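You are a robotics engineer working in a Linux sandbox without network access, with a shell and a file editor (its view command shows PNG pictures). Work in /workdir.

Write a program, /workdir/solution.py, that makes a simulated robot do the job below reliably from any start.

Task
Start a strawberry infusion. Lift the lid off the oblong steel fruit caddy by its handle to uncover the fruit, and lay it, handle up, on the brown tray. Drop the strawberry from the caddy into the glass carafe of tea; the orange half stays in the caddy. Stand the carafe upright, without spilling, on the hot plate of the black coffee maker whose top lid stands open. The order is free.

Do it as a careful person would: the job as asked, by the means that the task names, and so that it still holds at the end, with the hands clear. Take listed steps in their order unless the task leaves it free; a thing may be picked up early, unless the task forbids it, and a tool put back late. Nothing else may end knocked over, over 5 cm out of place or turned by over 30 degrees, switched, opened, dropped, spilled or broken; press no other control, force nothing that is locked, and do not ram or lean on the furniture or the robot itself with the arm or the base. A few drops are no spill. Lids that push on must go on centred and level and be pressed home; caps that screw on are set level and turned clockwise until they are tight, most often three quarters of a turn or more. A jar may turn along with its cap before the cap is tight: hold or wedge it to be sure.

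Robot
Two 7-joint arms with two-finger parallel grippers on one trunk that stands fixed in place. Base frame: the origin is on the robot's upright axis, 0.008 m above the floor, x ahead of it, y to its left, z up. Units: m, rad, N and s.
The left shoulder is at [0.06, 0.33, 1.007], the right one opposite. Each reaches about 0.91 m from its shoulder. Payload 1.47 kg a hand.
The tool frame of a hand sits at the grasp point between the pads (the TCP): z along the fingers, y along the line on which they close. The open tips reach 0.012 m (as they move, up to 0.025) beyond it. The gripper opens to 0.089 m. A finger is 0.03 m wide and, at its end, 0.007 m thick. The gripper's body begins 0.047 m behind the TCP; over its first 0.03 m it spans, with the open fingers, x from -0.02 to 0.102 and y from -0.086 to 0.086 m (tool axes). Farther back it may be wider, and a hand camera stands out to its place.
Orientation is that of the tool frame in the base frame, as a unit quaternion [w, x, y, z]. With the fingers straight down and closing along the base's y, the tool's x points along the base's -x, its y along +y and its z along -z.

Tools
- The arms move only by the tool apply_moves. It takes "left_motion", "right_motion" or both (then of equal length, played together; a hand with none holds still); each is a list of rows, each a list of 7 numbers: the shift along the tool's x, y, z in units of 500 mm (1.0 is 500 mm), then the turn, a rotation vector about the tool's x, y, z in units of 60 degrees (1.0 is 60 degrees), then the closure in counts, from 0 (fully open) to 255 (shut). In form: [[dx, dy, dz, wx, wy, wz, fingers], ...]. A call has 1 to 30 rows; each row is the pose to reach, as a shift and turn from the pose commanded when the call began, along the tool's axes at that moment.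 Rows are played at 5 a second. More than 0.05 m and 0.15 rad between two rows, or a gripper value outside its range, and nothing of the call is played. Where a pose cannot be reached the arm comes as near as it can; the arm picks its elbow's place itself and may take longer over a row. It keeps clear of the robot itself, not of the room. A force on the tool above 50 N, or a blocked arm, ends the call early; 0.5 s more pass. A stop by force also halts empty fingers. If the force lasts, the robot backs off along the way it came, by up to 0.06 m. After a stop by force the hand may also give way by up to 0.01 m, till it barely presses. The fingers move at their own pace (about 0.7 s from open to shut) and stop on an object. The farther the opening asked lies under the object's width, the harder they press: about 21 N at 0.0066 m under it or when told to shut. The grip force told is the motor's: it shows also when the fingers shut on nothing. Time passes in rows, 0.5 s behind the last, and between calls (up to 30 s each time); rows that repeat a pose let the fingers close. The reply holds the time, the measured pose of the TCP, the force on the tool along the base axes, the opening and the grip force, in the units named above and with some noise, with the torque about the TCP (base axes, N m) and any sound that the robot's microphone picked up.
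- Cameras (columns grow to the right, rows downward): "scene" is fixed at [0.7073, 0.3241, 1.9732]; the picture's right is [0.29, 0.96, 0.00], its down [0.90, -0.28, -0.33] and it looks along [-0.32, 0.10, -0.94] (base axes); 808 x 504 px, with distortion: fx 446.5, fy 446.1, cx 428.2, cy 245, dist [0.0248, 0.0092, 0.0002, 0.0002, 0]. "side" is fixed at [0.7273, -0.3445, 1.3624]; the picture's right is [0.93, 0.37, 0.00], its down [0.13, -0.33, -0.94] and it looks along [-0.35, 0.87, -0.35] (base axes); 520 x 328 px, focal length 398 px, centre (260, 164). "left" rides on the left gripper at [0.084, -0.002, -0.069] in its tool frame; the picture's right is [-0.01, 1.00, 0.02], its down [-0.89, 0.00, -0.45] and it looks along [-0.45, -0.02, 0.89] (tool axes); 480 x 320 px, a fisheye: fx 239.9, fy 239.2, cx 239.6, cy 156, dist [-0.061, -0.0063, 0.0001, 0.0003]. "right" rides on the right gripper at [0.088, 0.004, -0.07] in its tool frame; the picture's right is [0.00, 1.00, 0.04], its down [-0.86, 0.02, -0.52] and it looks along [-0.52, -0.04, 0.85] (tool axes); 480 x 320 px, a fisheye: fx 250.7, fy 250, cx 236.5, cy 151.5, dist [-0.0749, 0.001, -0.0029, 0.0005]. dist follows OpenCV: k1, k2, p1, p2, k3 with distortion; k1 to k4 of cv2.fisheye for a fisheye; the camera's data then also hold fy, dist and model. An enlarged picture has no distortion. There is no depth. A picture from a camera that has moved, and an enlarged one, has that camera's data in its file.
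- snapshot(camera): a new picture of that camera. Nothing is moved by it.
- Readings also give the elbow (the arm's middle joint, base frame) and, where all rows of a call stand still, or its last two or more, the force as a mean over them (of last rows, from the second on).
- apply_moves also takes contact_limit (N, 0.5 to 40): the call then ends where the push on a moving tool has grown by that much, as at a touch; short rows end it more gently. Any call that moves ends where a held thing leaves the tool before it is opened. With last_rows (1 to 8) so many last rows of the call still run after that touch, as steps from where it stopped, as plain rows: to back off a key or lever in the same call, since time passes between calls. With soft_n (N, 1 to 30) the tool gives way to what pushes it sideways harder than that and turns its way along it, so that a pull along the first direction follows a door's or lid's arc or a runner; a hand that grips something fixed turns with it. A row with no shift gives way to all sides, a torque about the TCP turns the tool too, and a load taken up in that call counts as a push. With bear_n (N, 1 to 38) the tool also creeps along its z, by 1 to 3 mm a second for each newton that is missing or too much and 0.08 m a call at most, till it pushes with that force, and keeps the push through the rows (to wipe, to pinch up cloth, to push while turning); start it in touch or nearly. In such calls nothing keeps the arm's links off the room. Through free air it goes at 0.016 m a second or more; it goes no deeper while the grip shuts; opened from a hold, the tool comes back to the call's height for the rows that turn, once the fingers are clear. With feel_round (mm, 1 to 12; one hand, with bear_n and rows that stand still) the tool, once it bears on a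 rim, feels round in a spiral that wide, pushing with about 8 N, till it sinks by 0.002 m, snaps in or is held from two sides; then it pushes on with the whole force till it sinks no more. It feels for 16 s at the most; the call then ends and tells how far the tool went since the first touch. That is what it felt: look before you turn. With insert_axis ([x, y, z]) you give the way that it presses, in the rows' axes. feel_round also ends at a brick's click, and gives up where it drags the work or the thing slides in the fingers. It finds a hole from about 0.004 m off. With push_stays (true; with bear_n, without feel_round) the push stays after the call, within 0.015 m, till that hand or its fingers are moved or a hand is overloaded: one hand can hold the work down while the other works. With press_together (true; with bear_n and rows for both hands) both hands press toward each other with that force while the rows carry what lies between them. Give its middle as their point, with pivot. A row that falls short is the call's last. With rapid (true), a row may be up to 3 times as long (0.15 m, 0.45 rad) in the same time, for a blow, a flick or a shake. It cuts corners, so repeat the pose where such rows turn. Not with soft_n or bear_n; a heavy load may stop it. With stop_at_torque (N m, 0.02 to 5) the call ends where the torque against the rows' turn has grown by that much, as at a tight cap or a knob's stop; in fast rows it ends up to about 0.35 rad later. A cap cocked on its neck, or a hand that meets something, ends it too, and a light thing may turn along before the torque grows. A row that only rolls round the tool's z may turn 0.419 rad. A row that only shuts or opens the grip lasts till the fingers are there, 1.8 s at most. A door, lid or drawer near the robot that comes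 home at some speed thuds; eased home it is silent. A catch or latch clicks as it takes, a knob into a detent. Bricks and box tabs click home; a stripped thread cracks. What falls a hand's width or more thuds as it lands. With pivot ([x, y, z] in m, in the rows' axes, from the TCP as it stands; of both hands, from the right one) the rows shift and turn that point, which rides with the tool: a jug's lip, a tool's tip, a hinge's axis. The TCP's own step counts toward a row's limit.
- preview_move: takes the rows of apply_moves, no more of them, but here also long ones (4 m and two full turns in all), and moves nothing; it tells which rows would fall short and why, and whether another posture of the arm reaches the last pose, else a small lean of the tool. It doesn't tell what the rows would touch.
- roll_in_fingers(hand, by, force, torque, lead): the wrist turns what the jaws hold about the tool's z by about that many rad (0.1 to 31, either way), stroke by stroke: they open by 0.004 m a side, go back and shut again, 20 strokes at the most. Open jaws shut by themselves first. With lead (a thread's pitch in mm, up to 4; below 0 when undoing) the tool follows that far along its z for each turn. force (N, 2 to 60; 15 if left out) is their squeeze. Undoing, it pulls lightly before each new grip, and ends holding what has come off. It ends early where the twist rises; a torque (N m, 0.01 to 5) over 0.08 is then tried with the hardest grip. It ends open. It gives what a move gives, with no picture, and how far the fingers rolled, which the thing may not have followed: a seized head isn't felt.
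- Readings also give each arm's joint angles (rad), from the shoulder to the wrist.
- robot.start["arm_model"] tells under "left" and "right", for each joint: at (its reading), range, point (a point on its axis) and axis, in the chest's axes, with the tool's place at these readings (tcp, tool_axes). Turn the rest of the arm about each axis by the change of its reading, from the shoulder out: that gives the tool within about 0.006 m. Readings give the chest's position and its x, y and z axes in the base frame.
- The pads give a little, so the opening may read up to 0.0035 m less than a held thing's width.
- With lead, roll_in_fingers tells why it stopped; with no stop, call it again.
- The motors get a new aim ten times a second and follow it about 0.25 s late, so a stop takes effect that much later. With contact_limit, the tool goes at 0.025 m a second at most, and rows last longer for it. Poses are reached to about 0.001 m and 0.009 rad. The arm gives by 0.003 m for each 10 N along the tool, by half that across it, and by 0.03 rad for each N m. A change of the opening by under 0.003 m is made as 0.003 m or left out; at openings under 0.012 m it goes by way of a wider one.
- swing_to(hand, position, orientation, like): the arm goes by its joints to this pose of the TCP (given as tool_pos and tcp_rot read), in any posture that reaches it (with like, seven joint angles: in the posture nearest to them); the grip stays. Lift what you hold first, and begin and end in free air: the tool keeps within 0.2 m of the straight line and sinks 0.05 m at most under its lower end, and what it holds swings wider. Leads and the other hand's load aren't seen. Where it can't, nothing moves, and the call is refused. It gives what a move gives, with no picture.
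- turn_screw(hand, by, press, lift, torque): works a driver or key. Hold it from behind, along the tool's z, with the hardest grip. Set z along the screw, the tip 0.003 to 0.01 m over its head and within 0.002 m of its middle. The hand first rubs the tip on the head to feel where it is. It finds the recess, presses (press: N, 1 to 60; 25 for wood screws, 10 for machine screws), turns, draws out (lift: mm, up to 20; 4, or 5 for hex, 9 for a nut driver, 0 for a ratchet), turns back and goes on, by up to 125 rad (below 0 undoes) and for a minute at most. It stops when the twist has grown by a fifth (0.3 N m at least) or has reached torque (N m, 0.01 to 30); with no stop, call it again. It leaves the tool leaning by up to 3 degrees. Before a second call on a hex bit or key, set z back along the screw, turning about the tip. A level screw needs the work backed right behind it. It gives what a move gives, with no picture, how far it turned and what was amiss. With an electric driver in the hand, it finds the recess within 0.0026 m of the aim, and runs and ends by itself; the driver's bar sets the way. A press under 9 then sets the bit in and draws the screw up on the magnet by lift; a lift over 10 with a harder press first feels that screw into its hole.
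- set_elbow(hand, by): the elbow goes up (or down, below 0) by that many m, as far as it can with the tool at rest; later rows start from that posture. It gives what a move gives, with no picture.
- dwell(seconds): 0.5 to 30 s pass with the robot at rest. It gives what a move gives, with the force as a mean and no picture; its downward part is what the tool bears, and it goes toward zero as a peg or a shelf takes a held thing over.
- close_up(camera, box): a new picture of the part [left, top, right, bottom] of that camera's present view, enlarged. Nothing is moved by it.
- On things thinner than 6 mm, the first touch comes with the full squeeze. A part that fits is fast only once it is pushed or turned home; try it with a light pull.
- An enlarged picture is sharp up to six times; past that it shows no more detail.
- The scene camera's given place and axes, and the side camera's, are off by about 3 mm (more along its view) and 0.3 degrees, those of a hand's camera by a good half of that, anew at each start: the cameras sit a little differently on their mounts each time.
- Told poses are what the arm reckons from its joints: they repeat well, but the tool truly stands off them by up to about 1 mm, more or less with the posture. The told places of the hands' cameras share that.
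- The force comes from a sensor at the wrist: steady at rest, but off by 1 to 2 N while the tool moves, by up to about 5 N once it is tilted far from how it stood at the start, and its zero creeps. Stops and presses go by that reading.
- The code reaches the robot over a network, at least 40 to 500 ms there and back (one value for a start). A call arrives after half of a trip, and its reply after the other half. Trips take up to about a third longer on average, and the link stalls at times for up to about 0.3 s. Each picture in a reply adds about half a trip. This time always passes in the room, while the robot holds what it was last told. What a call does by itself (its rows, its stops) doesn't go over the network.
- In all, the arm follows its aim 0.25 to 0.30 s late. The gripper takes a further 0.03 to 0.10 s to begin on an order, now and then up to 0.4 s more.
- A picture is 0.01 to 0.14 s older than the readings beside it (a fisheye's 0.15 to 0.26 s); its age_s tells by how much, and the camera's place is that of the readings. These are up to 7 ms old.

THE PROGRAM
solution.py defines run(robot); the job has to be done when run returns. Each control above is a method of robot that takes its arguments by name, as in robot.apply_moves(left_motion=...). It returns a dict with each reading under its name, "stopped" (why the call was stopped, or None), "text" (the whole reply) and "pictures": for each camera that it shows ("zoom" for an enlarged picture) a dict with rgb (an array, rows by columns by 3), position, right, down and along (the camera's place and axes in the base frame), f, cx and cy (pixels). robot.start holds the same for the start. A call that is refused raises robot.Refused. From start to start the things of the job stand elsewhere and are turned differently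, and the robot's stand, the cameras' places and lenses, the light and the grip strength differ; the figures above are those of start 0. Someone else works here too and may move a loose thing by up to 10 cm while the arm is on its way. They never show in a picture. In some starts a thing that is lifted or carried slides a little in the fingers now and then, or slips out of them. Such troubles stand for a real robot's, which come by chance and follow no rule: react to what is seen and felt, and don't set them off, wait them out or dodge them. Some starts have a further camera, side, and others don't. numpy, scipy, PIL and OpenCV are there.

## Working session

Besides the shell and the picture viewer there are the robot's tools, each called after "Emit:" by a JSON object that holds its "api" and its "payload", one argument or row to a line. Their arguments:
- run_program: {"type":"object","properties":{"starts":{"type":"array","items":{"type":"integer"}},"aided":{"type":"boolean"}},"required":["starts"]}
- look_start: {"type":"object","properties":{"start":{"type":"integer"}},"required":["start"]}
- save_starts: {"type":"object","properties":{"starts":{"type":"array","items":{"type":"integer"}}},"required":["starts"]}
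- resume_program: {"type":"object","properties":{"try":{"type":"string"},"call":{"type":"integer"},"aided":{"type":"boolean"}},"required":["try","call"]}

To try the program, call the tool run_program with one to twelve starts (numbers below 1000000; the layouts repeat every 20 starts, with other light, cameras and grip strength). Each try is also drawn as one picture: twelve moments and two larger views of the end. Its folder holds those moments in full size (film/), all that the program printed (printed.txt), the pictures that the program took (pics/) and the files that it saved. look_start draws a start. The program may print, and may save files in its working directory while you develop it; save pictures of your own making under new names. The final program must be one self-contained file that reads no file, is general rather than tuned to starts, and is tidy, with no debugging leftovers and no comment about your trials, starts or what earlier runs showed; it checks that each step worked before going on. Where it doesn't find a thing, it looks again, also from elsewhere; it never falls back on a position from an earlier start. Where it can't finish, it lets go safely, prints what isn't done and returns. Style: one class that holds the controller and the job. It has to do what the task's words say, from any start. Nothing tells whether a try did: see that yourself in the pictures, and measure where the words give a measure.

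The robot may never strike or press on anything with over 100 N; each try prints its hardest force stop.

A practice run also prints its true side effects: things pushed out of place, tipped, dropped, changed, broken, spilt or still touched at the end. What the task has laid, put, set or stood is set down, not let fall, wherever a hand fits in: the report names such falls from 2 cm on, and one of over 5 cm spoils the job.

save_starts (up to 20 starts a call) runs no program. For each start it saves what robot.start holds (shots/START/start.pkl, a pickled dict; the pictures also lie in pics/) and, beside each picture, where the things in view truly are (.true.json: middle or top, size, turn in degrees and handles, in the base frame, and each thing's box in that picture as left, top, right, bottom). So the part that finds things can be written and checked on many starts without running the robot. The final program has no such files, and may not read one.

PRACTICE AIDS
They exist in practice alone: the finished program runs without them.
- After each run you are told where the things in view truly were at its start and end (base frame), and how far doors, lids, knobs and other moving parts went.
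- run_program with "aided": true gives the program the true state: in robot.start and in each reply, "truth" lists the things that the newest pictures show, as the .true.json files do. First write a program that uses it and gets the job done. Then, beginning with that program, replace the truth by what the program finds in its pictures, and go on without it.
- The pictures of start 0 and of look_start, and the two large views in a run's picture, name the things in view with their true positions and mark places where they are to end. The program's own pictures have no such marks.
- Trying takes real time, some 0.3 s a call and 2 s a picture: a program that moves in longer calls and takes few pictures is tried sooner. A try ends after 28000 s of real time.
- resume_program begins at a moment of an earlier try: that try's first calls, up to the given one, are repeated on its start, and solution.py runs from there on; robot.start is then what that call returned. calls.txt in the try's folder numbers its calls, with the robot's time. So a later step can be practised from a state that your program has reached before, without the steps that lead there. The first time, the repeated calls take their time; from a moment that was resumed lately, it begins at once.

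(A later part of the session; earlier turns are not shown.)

```bash
cd /workdir && cat src/4_see.py src/5_fit.py
```

```text
    # ------------------------------------------------------------------ cameras

    def mount(self, hand):
        """Place and axes of a hand's camera in its tool frame."""
        pos, rot = self.pose(hand)
        camera = self.cameras[hand]
        mount = {key: camera[key] @ rot for key in ("right", "down", "along")}
        return {**mount, "position": (camera["position"] - pos) @ rot}

    @staticmethod
    def project(view, points):
        """Pixel columns and rows at which points show in a view."""
        offset = points - view["position"]
        x, y, depth = (offset @ view[key] for key in ("right", "down", "along"))
        k = view.get("dist")
        if view.get("model") == "fisheye":
            radius = np.hypot(x, y) + 1e-12
            angle = np.arctan2(radius, depth)
            scale = angle * np.polyval([k[3], k[2], k[1], k[0], 1], angle ** 2) / radius
        else:
            scale = 1 / np.maximum(depth, 1e-3)
            if k is not None:
                scale = scale * np.polyval([k[4], k[1], k[0], 1], (x * x + y * y) * scale ** 2)
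        return np.stack([view["cx"] - 0.5 + view["f"] * x * scale,
                         view["cy"] - 0.5 + view.get("fy", view["f"]) * y * scale], -1)

    def picture(self, camera, middle=None, radius=0.0):
        """A new picture; with `middle`, an enlarged one of the ball of `radius` round it."""
        view = self.cameras[camera]
        if camera in self.HANDS:
            self.call("dwell", seconds=0.5)
            pos, rot = self.pose(camera)
            view = {**view, **{key: rot @ value for key, value in self.mounts[camera].items()}}
            view["position"] = view["position"] + pos
        box = np.zeros(4, int)
        if middle is not None:
            centre = self.project(view, middle)
            reach = radius / np.linalg.norm(middle - view["position"])
            if view.get("model") == "fisheye":
                reach = np.arctan(reach * 2 ** 0.5) / 2 ** 0.5
            reach *= view["f"]
            size = view["rgb"].shape[1::-1]
            box = np.clip([centre - reach, centre + reach], 0, size).astype(int).ravel()
        if min(box[2:] - box[:2]) > 20:
            view = self.call("close_up", camera=camera, box=box.tolist())["pictures"]["zoom"]
        else:
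            view = self.call("snapshot", camera=camera)["pictures"][camera]
        return {**view, "position": view["position"] + self.scene_shift * (camera == "scene")}

    def look(self, hand, middle, radius, toward, pitches, distance, ignore=()):
        """Two pictures of a spot, taken by a hand's camera from different sides."""
        mount = self.mounts[hand]
        sight = self.unit(mount["along"] - 0.17 * mount["down"])
        across = self.unit(np.cross(sight, X))
        to_tool = np.array([np.cross(across, sight), across, sight])
        pitch, aside, roll, far = self.choices(pitches, (0, -25 * DEG, 25 * DEG),
                                               np.arange(-180, 180, 30) * DEG, (1, 1.25))
        frames = (self.aim(toward + aside, pitch, toward + aside)[:, None]
                  @ self.turn(X + 0.4 * Y, [-15 * DEG, 15 * DEG]) @ self.turn(UP, roll)[:, None])
        rot = frames @ to_tool
        pos = middle - distance * far[:, None, None] * frames[..., 2] - rot @ mount["position"]
        cost = self.effort(hand, pos, rot, self.OPEN, 0.035, ignore)
        cost += 2 * np.abs(pitch - pitches[0]) + 0.5 * np.abs(aside) + 2 * far + 0.05 * np.abs(roll)
        best, = self.ranked(cost, "to look closely")
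        views = []
        for pose in zip(pos[best], rot[best]):
            self.go_to(hand, *pose, self.OPEN)
            views.append(self.picture(hand, middle, radius))
        return views

    # ------------------------------------------------------------------ fitting outlines

    @staticmethod
    def stroke(corners, count, edge=0.0, dark=0.0, red=0.0, tube=0.0):
        """Samples along a line: position, direction, offset to a tube's side, and cue weights."""
        corners = np.array(corners, float)
        run = np.r_[0, np.cumsum(np.linalg.norm(np.diff(corners, axis=0), axis=1))]
        stations = (np.arange(count) + 0.5) * run[-1] / count
        here, ahead = (np.transpose([np.interp(stations + lead, run, column) for column in corners.T])
                       for lead in (0, 0.001))
        sides = [-tube, tube] if tube else [0]
        weights = np.array([edge, dark, red]) / count / len(sides)
        return np.vstack([np.c_[here, ahead - here, np.tile([side, *weights], (count, 1))]
                          for side in sides])

    def oblong(self, half_x, half_y, radius, height, middle=0.0):
        """A level rectangle with rounded corners, as a closed line."""
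        quarters = [radius * self.heading(np.linspace(0, 90, 10) * DEG + index * 90 * DEG)
                    + (middle + sign_x * (half_x - radius), sign_y * (half_y - radius), height)
                    for index, (sign_x, sign_y) in enumerate([(1, 1), (-1, 1), (-1, -1), (1, -1)])]
        return np.vstack([*quarters, quarters[0][0]])

    def draw_outlines(self):
        """What each kind of thing looks like: its edges, and where it is dark or reddish."""
        stroke, oblong = self.stroke, self.oblong

        def ring(radius, height):
            return oblong(radius, radius, radius, height)

        flank = np.array([(.08, .042, .03), (.03, .0745, .03), (-.04, .0745, .03), (-.058, .069, .03),
                          (-.069, .057, .03), (-.073, .04, .03)])
        base = [stroke(ring(.058, .034), 36, edge=.3), stroke(ring(.045, .034), 8, dark=.3),
                stroke([*flank, *flank[::-1] * (1, -1, 1)], 40, edge=.3),
                stroke([(0, .11, 0), (-.13, .09, 0), (-.13, -.09, 0), (0, -.11, 0)], 8, dark=-.3)]
        handle = [(.056, 0, .121), (.088, 0, .121), (.100, 0, .110), (.108, 0, .082), (.099, 0, .046)]
        bar = [(0, -.0475, .008), (0, -.0475, .024), (0, -.040, self.LID_BAR),
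               (0, .040, self.LID_BAR), (0, .0475, .024), (0, .0475, .008)]
        finger = np.array([(-.014, .0444, -.024), (-.014, .0444, .0098), (.014, .0444, .0098),
                           (.014, .0515, .0098), (.014, .0535, -.024)])
        outlines = {
            "fingers": [stroke(finger * (1, side, 1), 50, edge=.5) for side in (-1, 1)],
            "maker": base + [stroke(ring(.065, .286), 36, edge=.7), stroke(ring(.05, .286), 8, dark=.3),
                             stroke(ring(.051, .286) + .13 * X, 24, edge=.3),
                             stroke(ring(.03, .286) + .13 * X, 8, dark=-.3)]
            + [stroke([(.045, y, .279), (.11, y, .279)], 4, edge=.08, tube=.005) for y in (-.052, .052)],
            "shut maker": base + [stroke(oblong(.11, .04, 0, .31, .046), 8, dark=.2)],
            "carafe": [stroke(ring(self.RIM_RADIUS, self.RIM_HEIGHT), 36, edge=.3),
                       stroke(ring(.050, .106), 30, edge=.2), stroke(ring(.049, .116), 12, dark=.2),
                       stroke(handle, 16, edge=.5, tube=.007), stroke(handle, 8, dark=.2),
                       stroke(ring(.085, .09), 10, dark=-.4), stroke(ring(.025, .05), 8, red=.3),
                       stroke(ring(.10, .05), 8, red=-.3)],
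            "lid": [stroke(oblong(*self.LID_HALF, 0, .003), 80, edge=.6),
                    stroke(bar, 20, edge=.4, tube=.004)],
            "caddy": [stroke(oblong(.072, .137, .022, self.CADDY_HEIGHT), 70, edge=.6),
                      stroke(oblong(.090, .160, 0, self.CADDY_HEIGHT), 60, edge=.4)],
            "tray": [stroke(oblong(*self.TRAY_HALF, .03, .018), 90, edge=1),
                     stroke(oblong(*self.TRAY_HALF - .02, 0, .01), 16, red=.5),
                     stroke(oblong(*self.TRAY_HALF + .025, 0, .01), 16, red=-.5)],
        }
        return {kind: np.vstack(strokes) for kind, strokes in outlines.items()}

    @staticmethod
    def cues(view, blur):
        """A picture as edge directions at doubled angles, darkness and redness, blurred by pixels."""
        def smooth(image, sigma):
            return cv2.GaussianBlur(image, (0, 0), sigma)

        known = view.setdefault("cues", {})
        if not known:
            rgb = smooth(view["rgb"].astype(np.float32), 1.0)
            dx, dy = (cv2.Sobel(np.log(rgb + 15), -1, *order) / 8 for order in ((1, 0), (0, 1)))
            xx, yy, xy = (dx * dx).mean(2), (dy * dy).mean(2), (dx * dy).mean(2)
            edges = np.dstack([xx - yy, 2 * xy]) / (smooth(xx + yy, 2.5) + 1e-4)[..., None] / 2
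            red, green = rgb[..., 0], rgb[..., 1]
            tints = [np.log(110 / (rgb.max(2) + 1)) / 1.5, 7 * (red - green) / (red + green + 20)]
            known[0] = np.dstack([edges - smooth(edges, 4), *np.clip(tints, 0, 1)])
            known["ridges"] = known[0].copy()
            known["ridges"][..., :2] *= ((known[0][..., :2] * edges).sum(2) > 0.04)[..., None]
        blur = int(blur)
        if blur not in known:
            gain = np.hypot(1, blur)
            known[blur] = smooth(known["ridges"], blur) * np.float32([gain, gain, 1, 1])
        return known[blur]

    def match(self, outline, views, states, slack):
        """How well an outline lies on the views in each state (x, y, z, yaw, tilt, growth)."""
        scores = np.zeros(len(states))
        for view, first in itertools.product(views, range(0, len(states), 2000)):
            part = states[first:first + 2000]
            turns = (self.turn(UP, part[:, 3]) @ self.turn(Y, part[:, 4])).swapaxes(1, 2)
            points = part[:, None, :3] + outline[:, :3] @ turns * (1 + part[:, 5, None, None])
            pixels = self.project(view, points)
            along = self.unit(self.project(view, points + outline[:, 3:6] @ turns) - pixels)
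            zoom = view["f"] / np.linalg.norm(points - view["position"], axis=-1)
            pixels += (zoom * outline[:, 6])[..., None] * along[..., ::-1] * (-1, 1)
            field = self.cues(view, slack * view["f"] / np.linalg.norm(
                states[:, :3].mean(0) + outline[:, 2].mean() * UP - view["position"]))
            seen = cv2.remap(field, pixels.astype(np.float32), None, cv2.INTER_LINEAR)
            x, y = along[..., 0], along[..., 1]
            edge = np.clip(seen[..., 0] * (y * y - x * x) - seen[..., 1] * 2 * x * y, -1, 1)
            scores[first:first + 2000] += (edge @ outline[:, 7] + seen[..., 2] @ outline[:, 8]
                                           + seen[..., 3] @ outline[:, 9]) / len(views)
        return scores

    def fit(self, kind, views, centre, reach, yaws, loose=(0, 0, 0)):
        """The best state and score of a thing within `reach` of a point.

        `loose` tells how far off its height, tilt and size may be.
        """
        outline = self.outlines[kind]
        steps = np.arange(-(reach // 0.014), reach // 0.014 + 1) * 0.014
        grid = np.stack(np.meshgrid(steps, steps, 0, yaws, 0, 0), -1).reshape(-1, 6)
        states = grid[np.hypot(grid[:, 0], grid[:, 1]) <= reach] + np.r_[centre[:3], 0, 0, 0]
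        if len(states) > 5000:
            states = states[np.argsort(self.match(outline[::5], views, states, 0.008))[-5000:]]
        states = states[np.argsort(-self.match(outline, views, states, 0.007))]
        lever = np.hypot(outline[:, 0], outline[:, 1]).max()
        seeds = []
        while len(states) and len(seeds) < 12:
            seeds.append(states[0])
            states = states[np.abs((states - states[0]) * (1, 1, 0, lever, 0, 0)).max(1) > 0.02]
        seeds = np.array(seeds)
        spread = np.array([0.008, 0.008, loose[0], 0.01 / lever, *loose[1:]])
        for slack, keep in ((0.005, 6), (0.0025, 3), (0.0012, 2), (0.0005, 1)):
            shape = np.tile(np.diag(spread * slack / 0.005), (len(seeds), 1, 1))
            for _ in range(6):
                tries = seeds[:, None] + self.random.normal(size=(len(seeds), 80, shape.shape[1])) @ shape
                scores = self.match(outline, views, tries.reshape(-1, 6), slack).reshape(len(seeds), -1)
                elite = np.take_along_axis(tries, np.argsort(scores)[:, -12:, None], 1)
                seeds, shape = elite.mean(1), (elite - seeds[:, None]) / 12 ** 0.5
            scores = self.match(outline, views, seeds, max(slack, 0.001))
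            seeds = seeds[np.argsort(-scores)[:keep]]
        return seeds[0], scores.max()
```

```bash
cd /workdir && cat src/6_job.py
```

```text
    # ------------------------------------------------------------------ handling

    def riding(self, places, grip, grip_rot):
        """Tool poses that hold a thing in one grip at each of its places."""
        turns = self.turn(UP, places[..., 3])
        return places[..., :3] + (turns @ grip[..., None])[..., 0], turns @ grip_rot

    @staticmethod
    def with_approach(pos, rot, distance):
        """Ways that also begin and end a little back along the fingers."""
        back = pos - distance * rot[..., 2]
        return (np.concatenate([back[:, :1], pos, back[:, -1:]], 1),
                np.concatenate([rot[:, :1], rot, rot[:, -1:]], 1))

    def take_handle(self, hand, kind, way, opening, thickness):
        """Grip a handle at the second pose of a way; tell whether it is in the fingers."""
        self.go_to(hand, *way[0], opening)
        if not self.in_reach(hand, way[1:-1]) or not self.still_there(hand, kind):
            return False
        if self.move(hand, way[1:2], speed=0.025, contact_limit=7):
            self.set_fingers(hand, 0)
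            if abs(self.gap(hand) - thickness) < 0.004:
                self.load = (hand, kind, self.gap(hand))
                return True
        self.release(hand, opening)
        return False

    def holding(self):
        hand, _, width = self.load
        return abs(self.gap(hand) - width) < 0.003

    def set_down(self, hand, pos, rot, force):
        """Lower a held thing until it is borne; tell whether that was at the expected height."""
        for _ in range(3):
            self.move(hand, [(pos - 0.010 * UP, rot)], speed=0.012, contact_limit=force)
            if abs(self.pose(hand)[0][2] - pos[2]) < 0.008:
                return True
            if self.steady_force(hand)[2] > force:
                break
        return False

    def release(self, hand, opening):
        self.set_fingers(hand, opening)
        self.load = None
        self.back_off(hand, 0.06)

    # ------------------------------------------------------------------ the lid

    def lid_track(self, short):
        """Places of the lid, low over all that is in its way, to `short` of the tray's middle."""
        lid, tray = self.places["lid"], self.places["tray"]
        x, y, _ = self.to_local(tray, lid[:3])
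        yaw = lid[3] + self.wrap(tray[3] - lid[3], np.pi)
        flat = [(x, y, 0), (x, y / 2, 0)] + [(along, 0, 0) for along in np.linspace(x, -short, 12)]
        track = np.c_[self.to_world(tray, np.array(flat)), [lid[3], (lid[3] + yaw) / 2] + 12 * [yaw]]
        sheet = (self.choices(np.linspace(-1, 1, 7), np.linspace(-1, 1, 12), [0]).T
                 * np.r_[self.LID_HALF, 0])
        lifts = np.arange(0.03, 0.2, 0.005)
        points = np.array([self.to_world(place, sheet) for place in track])
        free = self.clearance(points + lifts[:, None, None, None] * UP, ("lid",)).min(2) > 0.019
        need = np.pad(lifts[free.argmax(0)], 1)
        track[:, 2] += np.max([need[:-2], need[1:-1], need[2:]], 0)
        track[:3, 2] = np.maximum(track[:3, 2], lid[2] + 0.02)
        ends = np.tile(track[-1], (2, 1))
        ends[:, 2] = self.counter + self.TRAY_FLOOR + np.array([0.014, 0])
        return np.vstack([lid, track, ends])

    def plan_lid(self, hand):
        """A way from the lid's handle to the tray, with the least lean that reaches there."""
        shorts = np.array([0, 0.01, 0.02, 0.03])
        tracks = np.array([self.lid_track(short) for short in shorts])
        which, lean, side = self.choices(range(4), np.arange(0, 43, 3) * DEG, (-90 * DEG, 90 * DEG))
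        outward = np.pi * (np.cos(tracks[0, -1, 3] - self.bearing(hand, tracks[0, -1])) < 0)
        grip_rot = self.aim(side, lean, outward)
        depth = np.minimum(0.019, (0.024 - 0.02 * np.sin(lean)) / np.cos(lean))
        grip = self.LID_BAR * UP - (self.finger_reach(0.02) - depth)[:, None] * grip_rot[..., 2]
        pos, rot = self.with_approach(
            *self.riding(tracks[which.astype(int)], grip[:, None], grip_rot[:, None]), 0.05)
        cost = self.effort(hand, pos, rot, 0.026, 0.005, ("lid", "tray", "counter"))
        best, = self.ranked(cost + 0.15 * which + 0.5 * lean ** 2, "to take the lid to the tray")
        return list(zip(pos[best], rot[best]))

    def lay_lid(self):
        """One attempt at moving the lid to the tray; tell whether it lies there."""
        tray = self.sight("tray").copy()
        hand = self.nearest_hand(tray)
        self.locate(hand, "lid")
        way = self.plan_lid(hand)
        if not self.take_handle(hand, "lid", way, 0.026, 0.008):
            return False
        self.move(hand, way[2:5], speed=0.08)
        self.note('lid held')
        self.move(hand, way[5:-2], speed=0.12)
        self.note('lid low')
        print('set', self.set_down(hand, *way[-2], 4))
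        self.release(hand, 0.026)
        self.still_there(hand, "lid")
        return True

    # ------------------------------------------------------------------ the carafe

    def carafe_lift(self, tracks):
        """Tracks of the carafe raised just clear of the counter, the maker's base and its plate."""
        distance = np.linalg.norm(tracks[..., :2] - self.places["maker"][:2], axis=-1)
        over_plate = np.interp(distance, [.075, .10, .15, .19], [.003, .018, .018, -.018])
        raised = tracks.copy()
        raised[..., 2] = self.counter + self.PLATE_HEIGHT + over_plate
        return raised

    def carafe_room(self, places, ignore=()):
        """How far the carafe would be from other things at each of the places."""
        ring = self.heading(np.arange(0, 360, 30) * DEG)
        shell = np.vstack([.065 * ring + .045 * UP, .058 * ring + .085 * UP, .05 * ring + .134 * UP,
                           [(.105, 0, .04), (.115, 0, .08), (.10, 0, .125)]])
        points = places[..., None, :3] + shell @ self.turn(UP, places[..., 3]).swapaxes(-1, -2)
        return self.clearance(points, ("carafe", "counter", *ignore)).min(-1)

    def carry_effort(self, hand, tracks, grip, grip_rot):
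        """Cost and tool poses of carrying the carafe along tracks, from standing to standing."""
        places = np.concatenate([tracks[:, :1], self.carafe_lift(tracks), tracks[:, -1:]], 1)
        pos, rot = self.with_approach(*self.riding(places, grip, grip_rot), 0.055)
        cost = self.effort(hand, pos, rot, 0.04, 0.008, ("carafe",))
        room = self.carafe_room(places, ("maker",))
        cost[room.min(1) < np.minimum(room[:, 0] - 0.004, 0.015)] = np.inf
        return cost, pos, rot

    def plan_docking(self, hand, starts):
        """For each start, the cost and the way of sliding the carafe onto the hot plate."""
        maker = self.places["maker"]
        asides = np.array([-45, -30, -15, 0, 15, 30, 45]) * DEG
        tracks = []
        for start, aside in itertools.product(starts, asides):
            yaw = start[3] + self.wrap(maker[3] + np.pi + aside - start[3])
            lane = self.heading(maker[3] + np.pi + aside / 2)
            entry = min(0.19, np.linalg.norm(start[:2] - maker[:2]))
            inward = [np.r_[maker[:3] + self.PLATE_HEIGHT * UP + distance * lane, yaw]
                      for distance in (max(entry, 0.15), 0.15, 0.10, 0.075, 0)]
            tracks.append([*np.linspace(start, inward[0], 4), *inward[1:]])
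        cost, pos, rot = self.carry_effort(hand, np.array(tracks), np.array([0.076, 0, 0.117]),
                                           self.aim(0, 35 * DEG, np.pi))
        cost = cost.reshape(len(starts), -1) + 0.3 * asides ** 2
        best = cost.argmin(1) + len(asides) * np.arange(len(starts))
        return cost.min(1), [list(zip(pos[index], rot[index])) for index in best]

    def plan_staging(self, hand, dropper):
        """A way to stand the carafe before the maker, ready to dock and in the dropper's reach."""
        start, maker = self.places["carafe"], self.places["maker"]
        distance, aside, yaw = self.choices((0.19, 0.23), np.array([-10, 10, 30]) * DEG,
                                            np.arange(-180, 180, 20) * DEG)
        front = maker[3] + np.pi
        stages = np.c_[maker[:3] + distance[:, None] * self.heading(front + aside), front + yaw]
        worth = np.full(len(stages), 5.0)
        facing = np.abs(yaw) < 90 * DEG
        worth[facing] = np.minimum(self.plan_docking(hand, stages[facing])[0], 5)
        worth += 0.2 * np.abs(yaw) + 100 * np.maximum(0.04 - self.carafe_room(stages), 0)
        worth += 20 * np.maximum(np.linalg.norm(stages[:, :2] - self.shoulder(dropper)[:2], axis=1) - 0.76, 0)
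        which, around, side = self.choices(np.argsort(worth)[:15], np.r_[0, 60:301:30] * DEG, (0, np.pi))
        ends = stages[which.astype(int)]
        ends[:, 3] = start[3] + self.wrap(ends[:, 3] - start[3])
        by_rim = around > 0
        grip = np.where(by_rim[:, None], 0.048 * self.heading(around) + 0.132 * UP, (0.0705, 0, 0.115))
        cost, pos, rot = self.carry_effort(hand, np.linspace(start, ends, 7, axis=1), grip[:, None],
                                           self.aim(around + side + by_rim * 90 * DEG)[:, None])
        best, = self.ranked(cost + worth[which.astype(int)] + by_rim, "to turn the carafe")
        print('stage', around[best]/DEG, side[best]/DEG, (ends[best, 3]-start[3])/DEG, cost[best], worth[int(which[best])], self.to_local(maker, ends[best][:3]))
        return list(zip(pos[best], rot[best])), ends[best]

    def stage_carafe(self, hand, dropper):
        """Turn and shift the carafe by its rim."""
        way, stage = self.plan_staging(hand, dropper)
        if not self.take_handle(hand, "carafe", way, 0.035, 0.0105):
            return
        self.note('carafe top gripped')
        self.move(hand, way[2:3], speed=0.03)
        self.note('carafe top held')
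        self.move(hand, way[3:-2], speed=0.08, spin=0.5)
        self.note('carafe top held')
        print('set', self.set_down(hand, *way[-2], 8))
        self.release(hand, 0.03)
        self.places["carafe"] = stage

    def stand_carafe(self):
        """One attempt at standing the carafe on the hot plate; tell whether it stands there."""
        hand = self.nearest_hand(self.places["maker"])
        carafe = self.locate(hand, "carafe")
        (cost,), (way,) = self.plan_docking(hand, [carafe])
        print('dock cost', cost)
        if cost > 1.3:
            self.stage_carafe(hand, hand)
            return False
        if not self.take_handle(hand, "carafe", way, 0.04, 0.0137):
            return False
        self.note('carafe gripped')
        self.move(hand, way[2:3], speed=0.03)
        self.note('carafe held')
        self.move(hand, way[3:-5], speed=0.08, spin=0.5)
        self.note('carafe held')
        print('in', self.move(hand, way[-5:-2], speed=0.025, contact_limit=8))
        self.note('carafe in')
        print('set', self.set_down(hand, *way[-2], 8))
        self.release(hand, 0.04)
        self.still_there(hand, "carafe")
        return True

    # ------------------------------------------------------------------ the strawberry

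    def plan_pick(self, hand, berry):
        """Cost, way and opening for taking the strawberry from above without touching anything."""
        middle, radii, long_axis = berry
        yaw, lean, toward = self.choices(np.arange(0, 360, 15) * DEG, np.arange(4, 30, 6) * DEG,
                                         self.bearing(hand, middle) + np.arange(0, 360, 45) * DEG)
        rot = self.aim(yaw, lean, toward)
        opening = 2 * radii[0] + 0.009
        askew, sideways = np.abs(rot[..., 1] @ self.heading(long_axis)), np.abs(rot[:, 2, 1])
        droop = 0.016 * np.abs(rot[:, 2, 0]) + (opening / 2 + 0.007) * sideways
        depth = (radii[2] - 0.003 - droop) / np.cos(lean)
        grip = middle - (self.finger_reach(0.03) - depth)[:, None] * rot[..., 2]
        near = grip - 0.03 * rot[..., 2]
        pos = np.stack([near + 0.10 * UP, near + 0.03 * UP, near, (near + grip) / 2, grip], 1)
        cost = self.effort(hand, pos, rot[:, None], opening, 0.002, ("counter",))
        cost += 0.8 * askew ** 2 + 150 * np.maximum(0.009 - depth, 0)
        best = cost.argmin()
        print('pick', hand, cost[best], np.array([yaw[best], lean[best], toward[best]]) / DEG, depth[best], askew[best])
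        return cost[best], [(point, rot[best]) for point in pos[best]], opening

    def plan_drop(self, hand, start, held):
        """A way from a pose to where the strawberry, `held` in the tool frame, is at the mouth."""
        mouth = self.places["carafe"][:3] + self.RIM_HEIGHT * UP
        toward, side, lean, height = self.choices(
            self.bearing(hand, mouth) + np.arange(-90, 91, 30) * DEG, (0, np.pi),
            np.arange(0, 56, 11) * DEG, (-0.005, 0.005, 0.02))
        rot = self.aim(toward + side, lean, toward)
        low = mouth + height[:, None] * UP - rot @ held
        pos = np.stack([np.broadcast_to(start[0], low.shape), low + (0.07 - height[:, None]) * UP, low], 1)
        rot = np.stack([np.broadcast_to(start[1], rot.shape), rot, rot], 1)
        cost = self.effort(hand, pos, rot, 0.046, 0.003) + 8 * height + 0.3 * lean
        cost[(rot[:, 0, :, 0] * rot[:, 1, :, 0]).sum(1) < -0.5] = np.inf
        best, = self.ranked(cost, "to the carafe's mouth")
        print('drop', cost[best], lean[best] / DEG, height[best])
        return list(zip(pos[best], rot[best]))[1:]

    def squeeze(self, hand, first, slack=0.0052):
        for width in np.arange(first, 0.02, -0.0017 if slack else -0.0032):
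            if self.readings[f"{hand}_gripper_force"] > (3 if slack else 1.5):
                break
            self.set_fingers(hand, width + slack, width)

    def drop_strawberry(self):
        berry = self.find_strawberry()
        carafe = self.sight("carafe")
        picks = {hand: self.plan_pick(hand, berry) for hand in self.HANDS}
        too_far = {hand: np.linalg.norm((carafe[:3] - self.shoulder(hand))[:2]) > 0.85 for hand in picks}
        hand = min(picks, key=lambda name: picks[name][0] + 1.5 * too_far[name])
        cost, way, opening = picks[hand]
        if too_far[hand]:
            carrier = self.nearest_hand(carafe)
            self.locate(carrier, "carafe")
            self.stage_carafe(carrier, hand)
        held = (berry[0] - way[-1][0]) @ way[-1][1]
        hover, low = self.plan_drop(hand, way[0], held)
        self.go_to(hand, *way[0], opening)
        self.note('berry above', hand)
        self.move(hand, way[1:2], speed=0.08)
        self.note('berry near', hand)
        print('down', self.move(hand, way[2:], speed=0.025, contact_limit=4))
        self.squeeze(hand, 2 * berry[1][0] - 0.001)
        pos, rot = self.pose(hand)
        for lift in (0.002, 0.004, 0.008):
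            self.move(hand, [(pos + lift * UP, rot)])
            self.squeeze(hand, self.opening[hand] - 0.0032, 0)
        self.load = (hand, "strawberry", self.gap(hand))
        self.move(hand, way[-3::-1], speed=0.08)
        self.note('berry held')
        self.move(hand, [(way[0][0] + 0.04 * UP, way[0][1]), hover])
        self.note('berry hover')
        print('low', self.move(hand, [low], speed=0.025, contact_limit=4))
        self.note('berry low')
        self.set_fingers(hand, 0.046)
        self.load = None
        self.move(hand, [hover], speed=0.08)
        self.note('berry dropped', hand)
        return True
```

```bash
cd /workdir && cat dev/aided.py dev/aided2.py dev/trace.py dev/build_aided.sh dev/lib.py dev/data.py dev/ev.py dev/show.py
```

```text
    def draw_outlines(self): return {}
    def true(self,kind):
        t=self.T[{'maker':'front coffee maker hot plate','lid':'pan lid','tray':'serving tray','carafe':'coffee carafe','caddy':'food pan','orange':'orange half','strawberry':'strawberry'}[kind]]
        a=t['yaw']*DEG
        if kind=='maker': return np.r_[np.array(t['top'])-0.034*UP,a+np.pi/2]
        p=np.array(t['centre']); p[2]=t['foot_top_z'][0]
        if kind=='carafe': a+=np.pi; p-=0.023*self.heading(a)
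        if kind=='tray': a-=np.pi/2
        return np.r_[p,a]
    def note(self,tag,hand=None):
        h=hand or self.load[0]; self.rec(tag,[self.picture(h)])
        k={'lid':'pan lid','carafe':'coffee carafe','berry':'strawberry'}[tag.split()[0]]; t=self.T[k]; p,R=self.pose(h)
        print(tag,'inhand',(1000*(t['centre']-p)@R).round(),'Tq',(self.readings[h+'_torque']@R).round(2),'tilt',t['tilt'],'z',1000*(np.array(t['foot_top_z'])-self.counter),'F',self.readings[h+'_contact_force'][2],self.readings[h+'_gripper_force'],self.gap(h))
    def probe(self,hand,way):
        self.move(hand,[(way[-2][0]+0.02*UP,way[-2][1])],speed=0.01,contact_limit=3); self.note('carafe probe')
    def sight(self,kind):
        self.rec('scene',[self.picture('scene')]); self.places[kind]=self.true(kind)
        if kind=='tray': self.rec('scene tray',[self.picture('scene',self.places[kind][:3],0.32)])
        return self.places[kind]
    def locate(self,h,kind):
        p=self.places[kind]=self.true(kind) if kind!='caddy' else self.places[kind]
        z,r,tw,pit,d={'maker':(0.12,0.2,p[3],[45,35,55],0.38),'lid':(0.02,0.2,p[3],[10,25,40,55],0.3),'caddy':(0.05,0.2,p[3],[0,10,20],0.3),'carafe':(0.11,0.14,self.bearing(h,p),[10,0,20,30],0.27)}[kind]
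        self.rec(kind,self.look(h,p[:3]+z*UP,r,tw,np.array(pit)*DEG,d)); self.places[kind]=self.true(kind); return self.places[kind]
    def still_there(self,h,kind):
        self.rec(kind+' near',[self.picture(h)]); t=self.true(kind); ok=np.linalg.norm(t[:2]-self.places[kind][:2])<0.004; print('still',kind,ok); self.places[kind]=t; return ok
    def find_strawberry(self):
        c=self.locate(self.nearest_hand(self.places['caddy']),'caddy'); t=self.T['strawberry']; self.places['orange']=self.true('orange')
        print('berry',self.to_local(c,self.true('strawberry')[:3]),(self.true('strawberry')[3]-c[3])/DEG,t['size'],t['tilt'],'orange',self.to_local(c,self.true('orange')[:3]),self.T['orange half']['tilt'])
        return np.array(t['centre']),np.array(t['size'])/2,t['yaw']*DEG
    def run(self):
        for h in ('right','left'): self.rest(h)
        self.rec('scene first',[self.picture('scene')])
        for k in ('maker','lid','tray','carafe'): self.places[k]=self.true(k)
        m=self.places['maker']; self.counter=m[2]; tray=self.places['tray']
        self.places['caddy']=np.r_[self.places['lid'][:2],self.counter,self.places['lid'][3]]
        self.fixtures=[('shut maker',np.r_[self.to_world(m,np.array([-0.045,0.225,0])),m[3]]),('beyond',np.r_[self.to_world(tray,np.array([0.08,-0.47,0])),tray[3]])]
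        self.rec('scene maker',[self.picture('scene',m[:3]+0.14*UP,0.2)])
        self.locate('left','maker')
        for step in (self.lay_lid,self.drop_strawberry,self.stand_carafe):
            for _ in range(4):
                if step(): break
        self.rec('carafe docked',self.look('left',m[:3]+0.12*UP,0.16,m[3],np.array([50,40,60])*DEG,0.32))
        self.rest('left'); self.rec('scene end',[self.picture('scene')])

import pickle, time
np.set_printoptions(precision=3,suppress=True,linewidth=200)
class Dev(Infusion):
    def __init__(s,robot):
        s.T={}; s.log=[]; s.upd(robot.start); super().__init__(robot)
    def upd(s,r):
        for t in r.get('truth') or []:
            o=s.T.get(t['name'])
            if o and 'centre' in t and np.linalg.norm(np.subtract(t['centre'],o['centre']))>0.004 and not (s.load and s.load[1] in t['name']) and not (s.load and s.load[1]=='carafe' and t['name']=='strawberry'):
                print('  MOVED',s.readings['time_s'],t['name'],1000*np.subtract(t['centre'],o['centre']),t['yaw']-o['yaw'],'hands',[round(float(np.linalg.norm(s.pose(h)[0]-o['centre'])),2) for h in s.HANDS])
            s.T[t['name']]=t
    def call(s,control,**kw):
        try: r=super().call(control,**kw)
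        except s.robot.Refused as e: print('  REFUSED',control,e); raise
        s.upd(r); h=kw.get('hand') or ('left' if 'left_motion' in kw else 'right')
        if control in('swing_to','apply_moves'):
            print('  .%.1f'%r['time_s'],control[:5],h[0],len(kw.get(h+'_motion',[])),s.pose(h)[0],'F',r[h+'_contact_force'],'gap',s.gap(h),r[h+'_gripper_force'],'q',s.joints(h).round(2),('dq %.2f'%np.abs(s.joints(h)-kw['like']).max()) if 'like' in kw else '')
        if r['stopped']: print('  STOP',r['stopped'][:75])
        for k in r:
            if 'reach' in k or 'sound' in k or 'hear' in k: print('  NOTE',k,r[k])
        return r
    def rec(s,tag,views,**kw):
        s.log.append(dict(tag=tag,views=[{k:(cv2.imencode('.png',x)[1] if k=='rgb' else x) for k,x in v.items() if k in ('rgb','position','right','down','along','f','fy','cx','cy','dist','model')} for v in views],T=dict(s.T),poses={h:s.pose(h) for h in s.HANDS},opening=dict(s.opening),**kw))
def run(robot):
    d=Dev(robot)
    try: d.run()
    except Exception:
        import traceback; print('CRASH',traceback.format_exc())
    finally: pickle.dump(d.log,open('log.pkl','wb')); print('cpu',time.process_time(),' '*2600)
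cd /workdir; cat src/1_head.py src/3_core.py src/4_see.py src/6_job.py dev/aided.py dev/aided2.py dev/trace.py > solution.py; python3 -c "import solution"
import numpy as np, cv2, json, pickle, glob, sys
sys.path.insert(0,'/workdir'); sys.path.insert(0,'/workdir/dev')
from mont import mont
np.set_printoptions(precision=4,suppress=True,linewidth=200)
def load(png):
    p=json.load(open(png[:-4]+'.json'))
    for k in ('position','right','down','along','dist'):
        if k in p: p[k]=np.array(p[k],float)
    p['rgb']=cv2.imread(png)[...,::-1].copy(); return p
def project(p,X):
    d=np.asarray(X,float)-p['position']
    x,y,z=d@p['right'],d@p['down'],d@p['along']
    k=p.get('dist')
    if p.get('model')=='fisheye':
        r=np.hypot(x,y)+1e-12; t=np.arctan2(r,z); t2=t*t
        s=t*(1+t2*(k[0]+t2*(k[1]+t2*(k[2]+t2*k[3]))))/r; u,v=x*s,y*s
    else:
        u,v=x/z,y/z
        if k is not None:
            r2=u*u+v*v; s=1+r2*(k[0]+r2*(k[1]+r2*k[4]))
            u,v=u*s+2*k[2]*u*v+k[3]*(r2+2*u*u),v*s+k[2]*(r2+2*v*v)+2*k[3]*u*v
    return np.stack([p['cx']+p['f']*u,p['cy']+p.get('fy',p['f'])*v],-1)
def rect(p,o,a,b,ar,br,res,off=0.5):
    A=np.arange(ar[0],ar[1],res);B=np.arange(br[1],br[0],-res)
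    X=np.array(o)+A[None,:,None]*np.array(a)+B[:,None,None]*np.array(b)
    uv=(project(p,X)-off).astype(np.float32)
    return cv2.remap(p['rgb'],uv[...,0],uv[...,1],cv2.INTER_LINEAR)
def grid(im,ar,br,res,step=0.02,gamma=0.6):
    im=(255*(im/255.)**gamma).astype(np.uint8)[...,::-1].copy(); o=im.copy()
    for v in np.arange(np.ceil(ar[0]/step),ar[1]/step)*step:
        x=int(round((v-ar[0])/res)); cv2.line(o,(x,0),(x,im.shape[0]),(0,255,0),1)
    for v in np.arange(np.ceil(br[0]/step),br[1]/step)*step:
        y=int(round((br[1]-v)/res)); cv2.line(o,(0,y),(im.shape[1],y),(0,255,0),1)
    im=cv2.addWeighted(im,0.75,o,0.25,0)
    for v in np.arange(np.ceil(ar[0]/step),ar[1]/step)*step:
        cv2.putText(im,'%d'%round(v*1000),(int(round((v-ar[0])/res))+1,im.shape[0]-3),0,0.35,(0,0,255),1)
    for v in np.arange(np.ceil(br[0]/step),br[1]/step)*step:
        cv2.putText(im,'%d'%round(v*1000),(1,int(round((br[1]-v)/res))-1),0,0.35,(0,0,255),1)
    return im
def truth(s):
    T={}
    for f in glob.glob(f'/workdir/shots/{s}/pics/*.true.json'):
        for t in json.load(open(f))['things']: T[t['name']]=t
    return T
def start(s): return pickle.load(open(f'/workdir/shots/{s}/start.pkl','rb'))
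def u(deg): return np.array([np.cos(np.radians(deg)),np.sin(np.radians(deg)),0])
Z=np.array([0,0,1.])
def log(d,tags=None):
    L=pickle.load(open(d+'/log.pkl','rb'))
    L=[e for e in L if tags is None or e['tag'] in tags]
    for e in L:
        for v in e['views']: v['rgb']=cv2.imdecode(v['rgb'],1)
    return L
def true(T,kind):
    t=T[{'maker':'front coffee maker hot plate','lid':'pan lid','tray':'serving tray','carafe':'coffee carafe','caddy':'food pan','orange':'orange half','strawberry':'strawberry'}[kind]]
    a=np.radians(t['yaw'])
    if kind=='maker': return np.r_[np.array(t['top'])-0.034*Z,a+np.pi/2]
    p=np.array(t['centre']); p[2]=t['foot_top_z'][0]
    if kind=='carafe': a+=np.pi; p-=0.023*u(np.degrees(a))
    if kind=='tray': a-=np.pi/2
    return np.r_[p,a]
from lib import *
import functools, os
DIRS=sorted(glob.glob('/workdir/runs/009_*')+glob.glob('/workdir/runs/010_*')+glob.glob('/workdir/runs/015_*'))
def entries(tags,dirs=None):
    for d in dirs or DIRS:
        for e in log(d,tags): e['dir']=d.split('start')[-1]; yield e
import os; os.environ['OMP_NUM_THREADS']='1'; os.environ['OPENBLAS_NUM_THREADS']='1'
from data import *
import time, types
cv2.setNumThreads(1)
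S=types.ModuleType('S'); exec(''.join(open('/workdir/src/'+f).read() for f in sorted(os.listdir('/workdir/src')) if f.endswith('.py')),S.__dict__)
DEG=S.DEG; UP=Z
class R: start=start(0)
d=S.Infusion(R)
PER={'lid':np.pi,'tray':np.pi,'caddy':np.pi}
def err(kind,st,t):
    a=u(np.degrees(t[3])); e=st[:3]-t[:3]
    return np.r_[1000*e@a,1000*e@np.cross(Z,a),1000*e[2],d.wrap(st[3]-t[3],PER.get(kind,2*np.pi))/DEG]
def draw(kind,v,st,gamma=0.6):
    o=d.outlines[kind]; o=o[o[:,7]>0]; Rm=d.turn(UP,st[3])@d.turn(S.Y,st[4]); im=(255*(v['rgb'][...,::-1]/255.)**gamma).astype(np.uint8).copy()
    for p in d.project(v,st[:3]+o[:,:3]@Rm.T*(1+st[5])): cv2.circle(im,tuple(int(x) for x in np.clip(p*16,-1e5,1e5)),20,(0,255,0),-1,cv2.LINE_AA,4)
    return im
def pmap(f,xs):
    import multiprocessing as mp
    with mp.Pool(os.cpu_count()) as p: return p.map(f,xs)
from lib import *
# show.py cols W gamma tags(comma or all) dirs...
cols,W,g,tags=int(sys.argv[1]),int(sys.argv[2]),float(sys.argv[3]),sys.argv[4]
ims=[];lab=[]
for d in sys.argv[5:]:
    for e in log(d,None if tags=='all' else tags.split(',')):
        for v in e['views']: ims.append(v['rgb'][...,::-1].copy()); lab.append(d.split('start')[-1]+' '+e['tag'])
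mont(ims,cols,W,gamma=g,labels=lab)
```

View /workdir/start0/pics/000_scene.png

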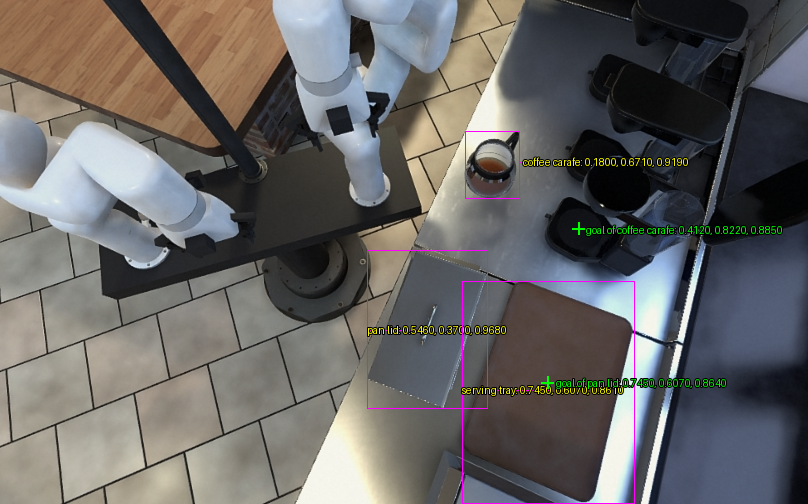

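```bash
cd /workdir; cat dev/mont.py dev/t_scene.py dev/t_hand.py dev/t_cal2.py; cd dev; python3 show.py 6 320 0.7 all ../runs/015_start33
```

```text
import sys, cv2, numpy as np
def mont(ims,cols,W=None,out='/tmp/m.png',gamma=1.0,labels=None):
    W=W or ims[0].shape[1]
    r=[]
    for k,i in enumerate(ims):
        if i.ndim==2: i=cv2.cvtColor(i,cv2.COLOR_GRAY2BGR)
        i=cv2.resize(i,(W,int(i.shape[0]*W/i.shape[1])),interpolation=cv2.INTER_AREA if W<i.shape[1] else cv2.INTER_CUBIC)
        if gamma!=1: i=(255*(i/255.)**gamma).astype(np.uint8)
        if labels: cv2.putText(i,str(labels[k]),(4,16),0,0.5,(0,255,255),1)
        r.append(i)
    while len(r)%cols: r.append(np.zeros_like(r[0]))
    rows=[]
    for k in range(0,len(r),cols):
        H=max(i.shape[0] for i in r[k:k+cols])
        rows.append(np.hstack([np.pad(i,((0,H-i.shape[0]),(0,0),(0,0))) for i in r[k:k+cols]]))
    cv2.imwrite(out,np.vstack(rows))
if __name__=='__main__':
    cols,W,g=int(sys.argv[1]),int(sys.argv[2]),float(sys.argv[3])
    fs=sys.argv[4:]
    mont([cv2.imread(f) for f in fs],cols,W,gamma=g,labels=[f.replace('runs/','').replace('/pics','').replace('.png','') for f in fs])
from ev import *
def job(e):
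    v=e['views'][0]; out=[]; cz=true(e['T'],'maker')[2]
    mid=v['position']+v['along']*((0.86-v['position'][2])/v['along'][2])
    for k in sys.argv[1].split(','):
        t=true(e['T'],k); t0=time.time(); c=mid.copy(); c[2]=0.86 if k=='maker' else t[2]
        st,sc=d.fit(k,[v],c,0.75,np.arange(0,PER.get(k,2*np.pi),(10 if k in PER else 15)*DEG),(0,0,0.05*(k=='tray')))
        out.append('%s %.2f %s %.2f %.1fs'%(k[:3],np.linalg.norm(t[:2]-mid[:2]),np.array2string(err(k,st,t)[[0,1,3]],formatter={'float':lambda x:'%3.0f'%x}),sc,time.time()-t0))
    return e['dir']+' '+' | '.join(out)
for l in pmap(job,list(entries(['scene first']))): print(l)
from ev import *
tags=sys.argv[1].split(',')
def job(e):
    tag=e['tag']; k=[w for w in tag.split() if w in d.outlines][0]
    if k=='caddy' and 'food pan' not in e['T']: return None
    t=true(e['T'],k); rng=np.random.default_rng(1); t0=time.time(); two=len(e['views'])>1
    c=t[:3]+np.r_[rng.uniform(-.012,.012,2),rng.uniform(-.012,.012)*(tag=='maker')]
    yaws=t[3]+0.05+np.arange(0,PER.get(k,2*np.pi),(10 if k in PER else 15)*DEG)
    st,sc=d.fit(k,e['views'],c,0.12,yaws,((0.008 if k=='maker' else 0.003)*two,0,0.05*(k=='tray')))
    return e['dir'],np.r_[err(k,st,t),sc,time.time()-t0],draw(k,e['views'][-1],st)
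for tag in tags:
    r=[x for x in pmap(job,list(entries([tag]))) if x]; A=np.array([x[1] for x in r]); bad=(np.abs(A[:,:3]).max(1)>(16 if 'scene' in tag else 6))|(np.abs(A[:,3])>4)
    print(tag,len(A),'mean',A[~bad].mean(0).round(2),'sd',A[~bad].std(0).round(2)[:5],'max',np.abs(A[~bad]).max(0).round(1)[:4],'minscore %.2f'%A[~bad,4].min())
    for x,b in zip(r,bad):
        if b: print('   BAD',x[0],x[1].round(2))
    if len(sys.argv)>2:
        o=np.argsort(-np.abs(A[:,:4]).max(1))[:4]; mont([r[i][2] for i in o],4,480,labels=[r[i][0] for i in o])
from ev import *
def hand(e,v): return min(e['poses'],key=lambda h:np.linalg.norm(e['poses'][h][0]-v['position']))
def job(dr):
    L=log(dr); cal={}; out=[]
    M={}
    for e in L:
        if e['tag'] in('lid','caddy','maker'):
            v=e['views'][-1]; h=hand(e,v); p,Rm=e['poses'][h]
            M.setdefault(h,[]).append({**v,'position':(v['position']-p)@Rm,**{k:v[k]@Rm for k in('right','down','along')}})
    for h in M:
        st,sc=d.fit('fingers',M[h],np.zeros(3),0,[0],(0.005,0,0)); cal[h]=(st[:3],sc,0)
    for e in L:
        k=e['tag']
        if k in('maker','lid','caddy','carafe') and hand(e,e['views'][-1]) in cal and not any(o[0]==k for o in out):
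            h=hand(e,e['views'][-1]); dl,sc,m=cal[h]; t=true(e['T'],k); r=[]
            F=lambda v:np.array([v[q] for q in('right','down','along')]); dc=F(e['views'][-1])@e['poses'][h][1]@dl
            for g in (0,1):
                vs=[{**v,'position':v['position']-g*dc@F(v)} for v in e['views']]
                st,_=d.fit(k,vs,t[:3]+.003,0.015,[t[3]+.03],(0.005,0,0)); r.append(err(k,st,t)[:3])
            out.append((k,np.r_[r[0],r[1],sc],dr[-2:]))
    return out
O=sum(pmap(job,DIRS),[])
for k in ('maker','lid','caddy','carafe'):
    A=np.array([o[1] for o in O if o[0]==k]); print(k,len(A),'mean',A.mean(0).round(1),'sd',A.std(0).round(2))
    print('   MAD',(1.48*np.median(np.abs(A-np.median(A,0)),0)).round(2),'corr',[round(np.corrcoef(A[:,i],A[:,i]-A[:,i+3])[0,1],2) for i in range(3)])
```

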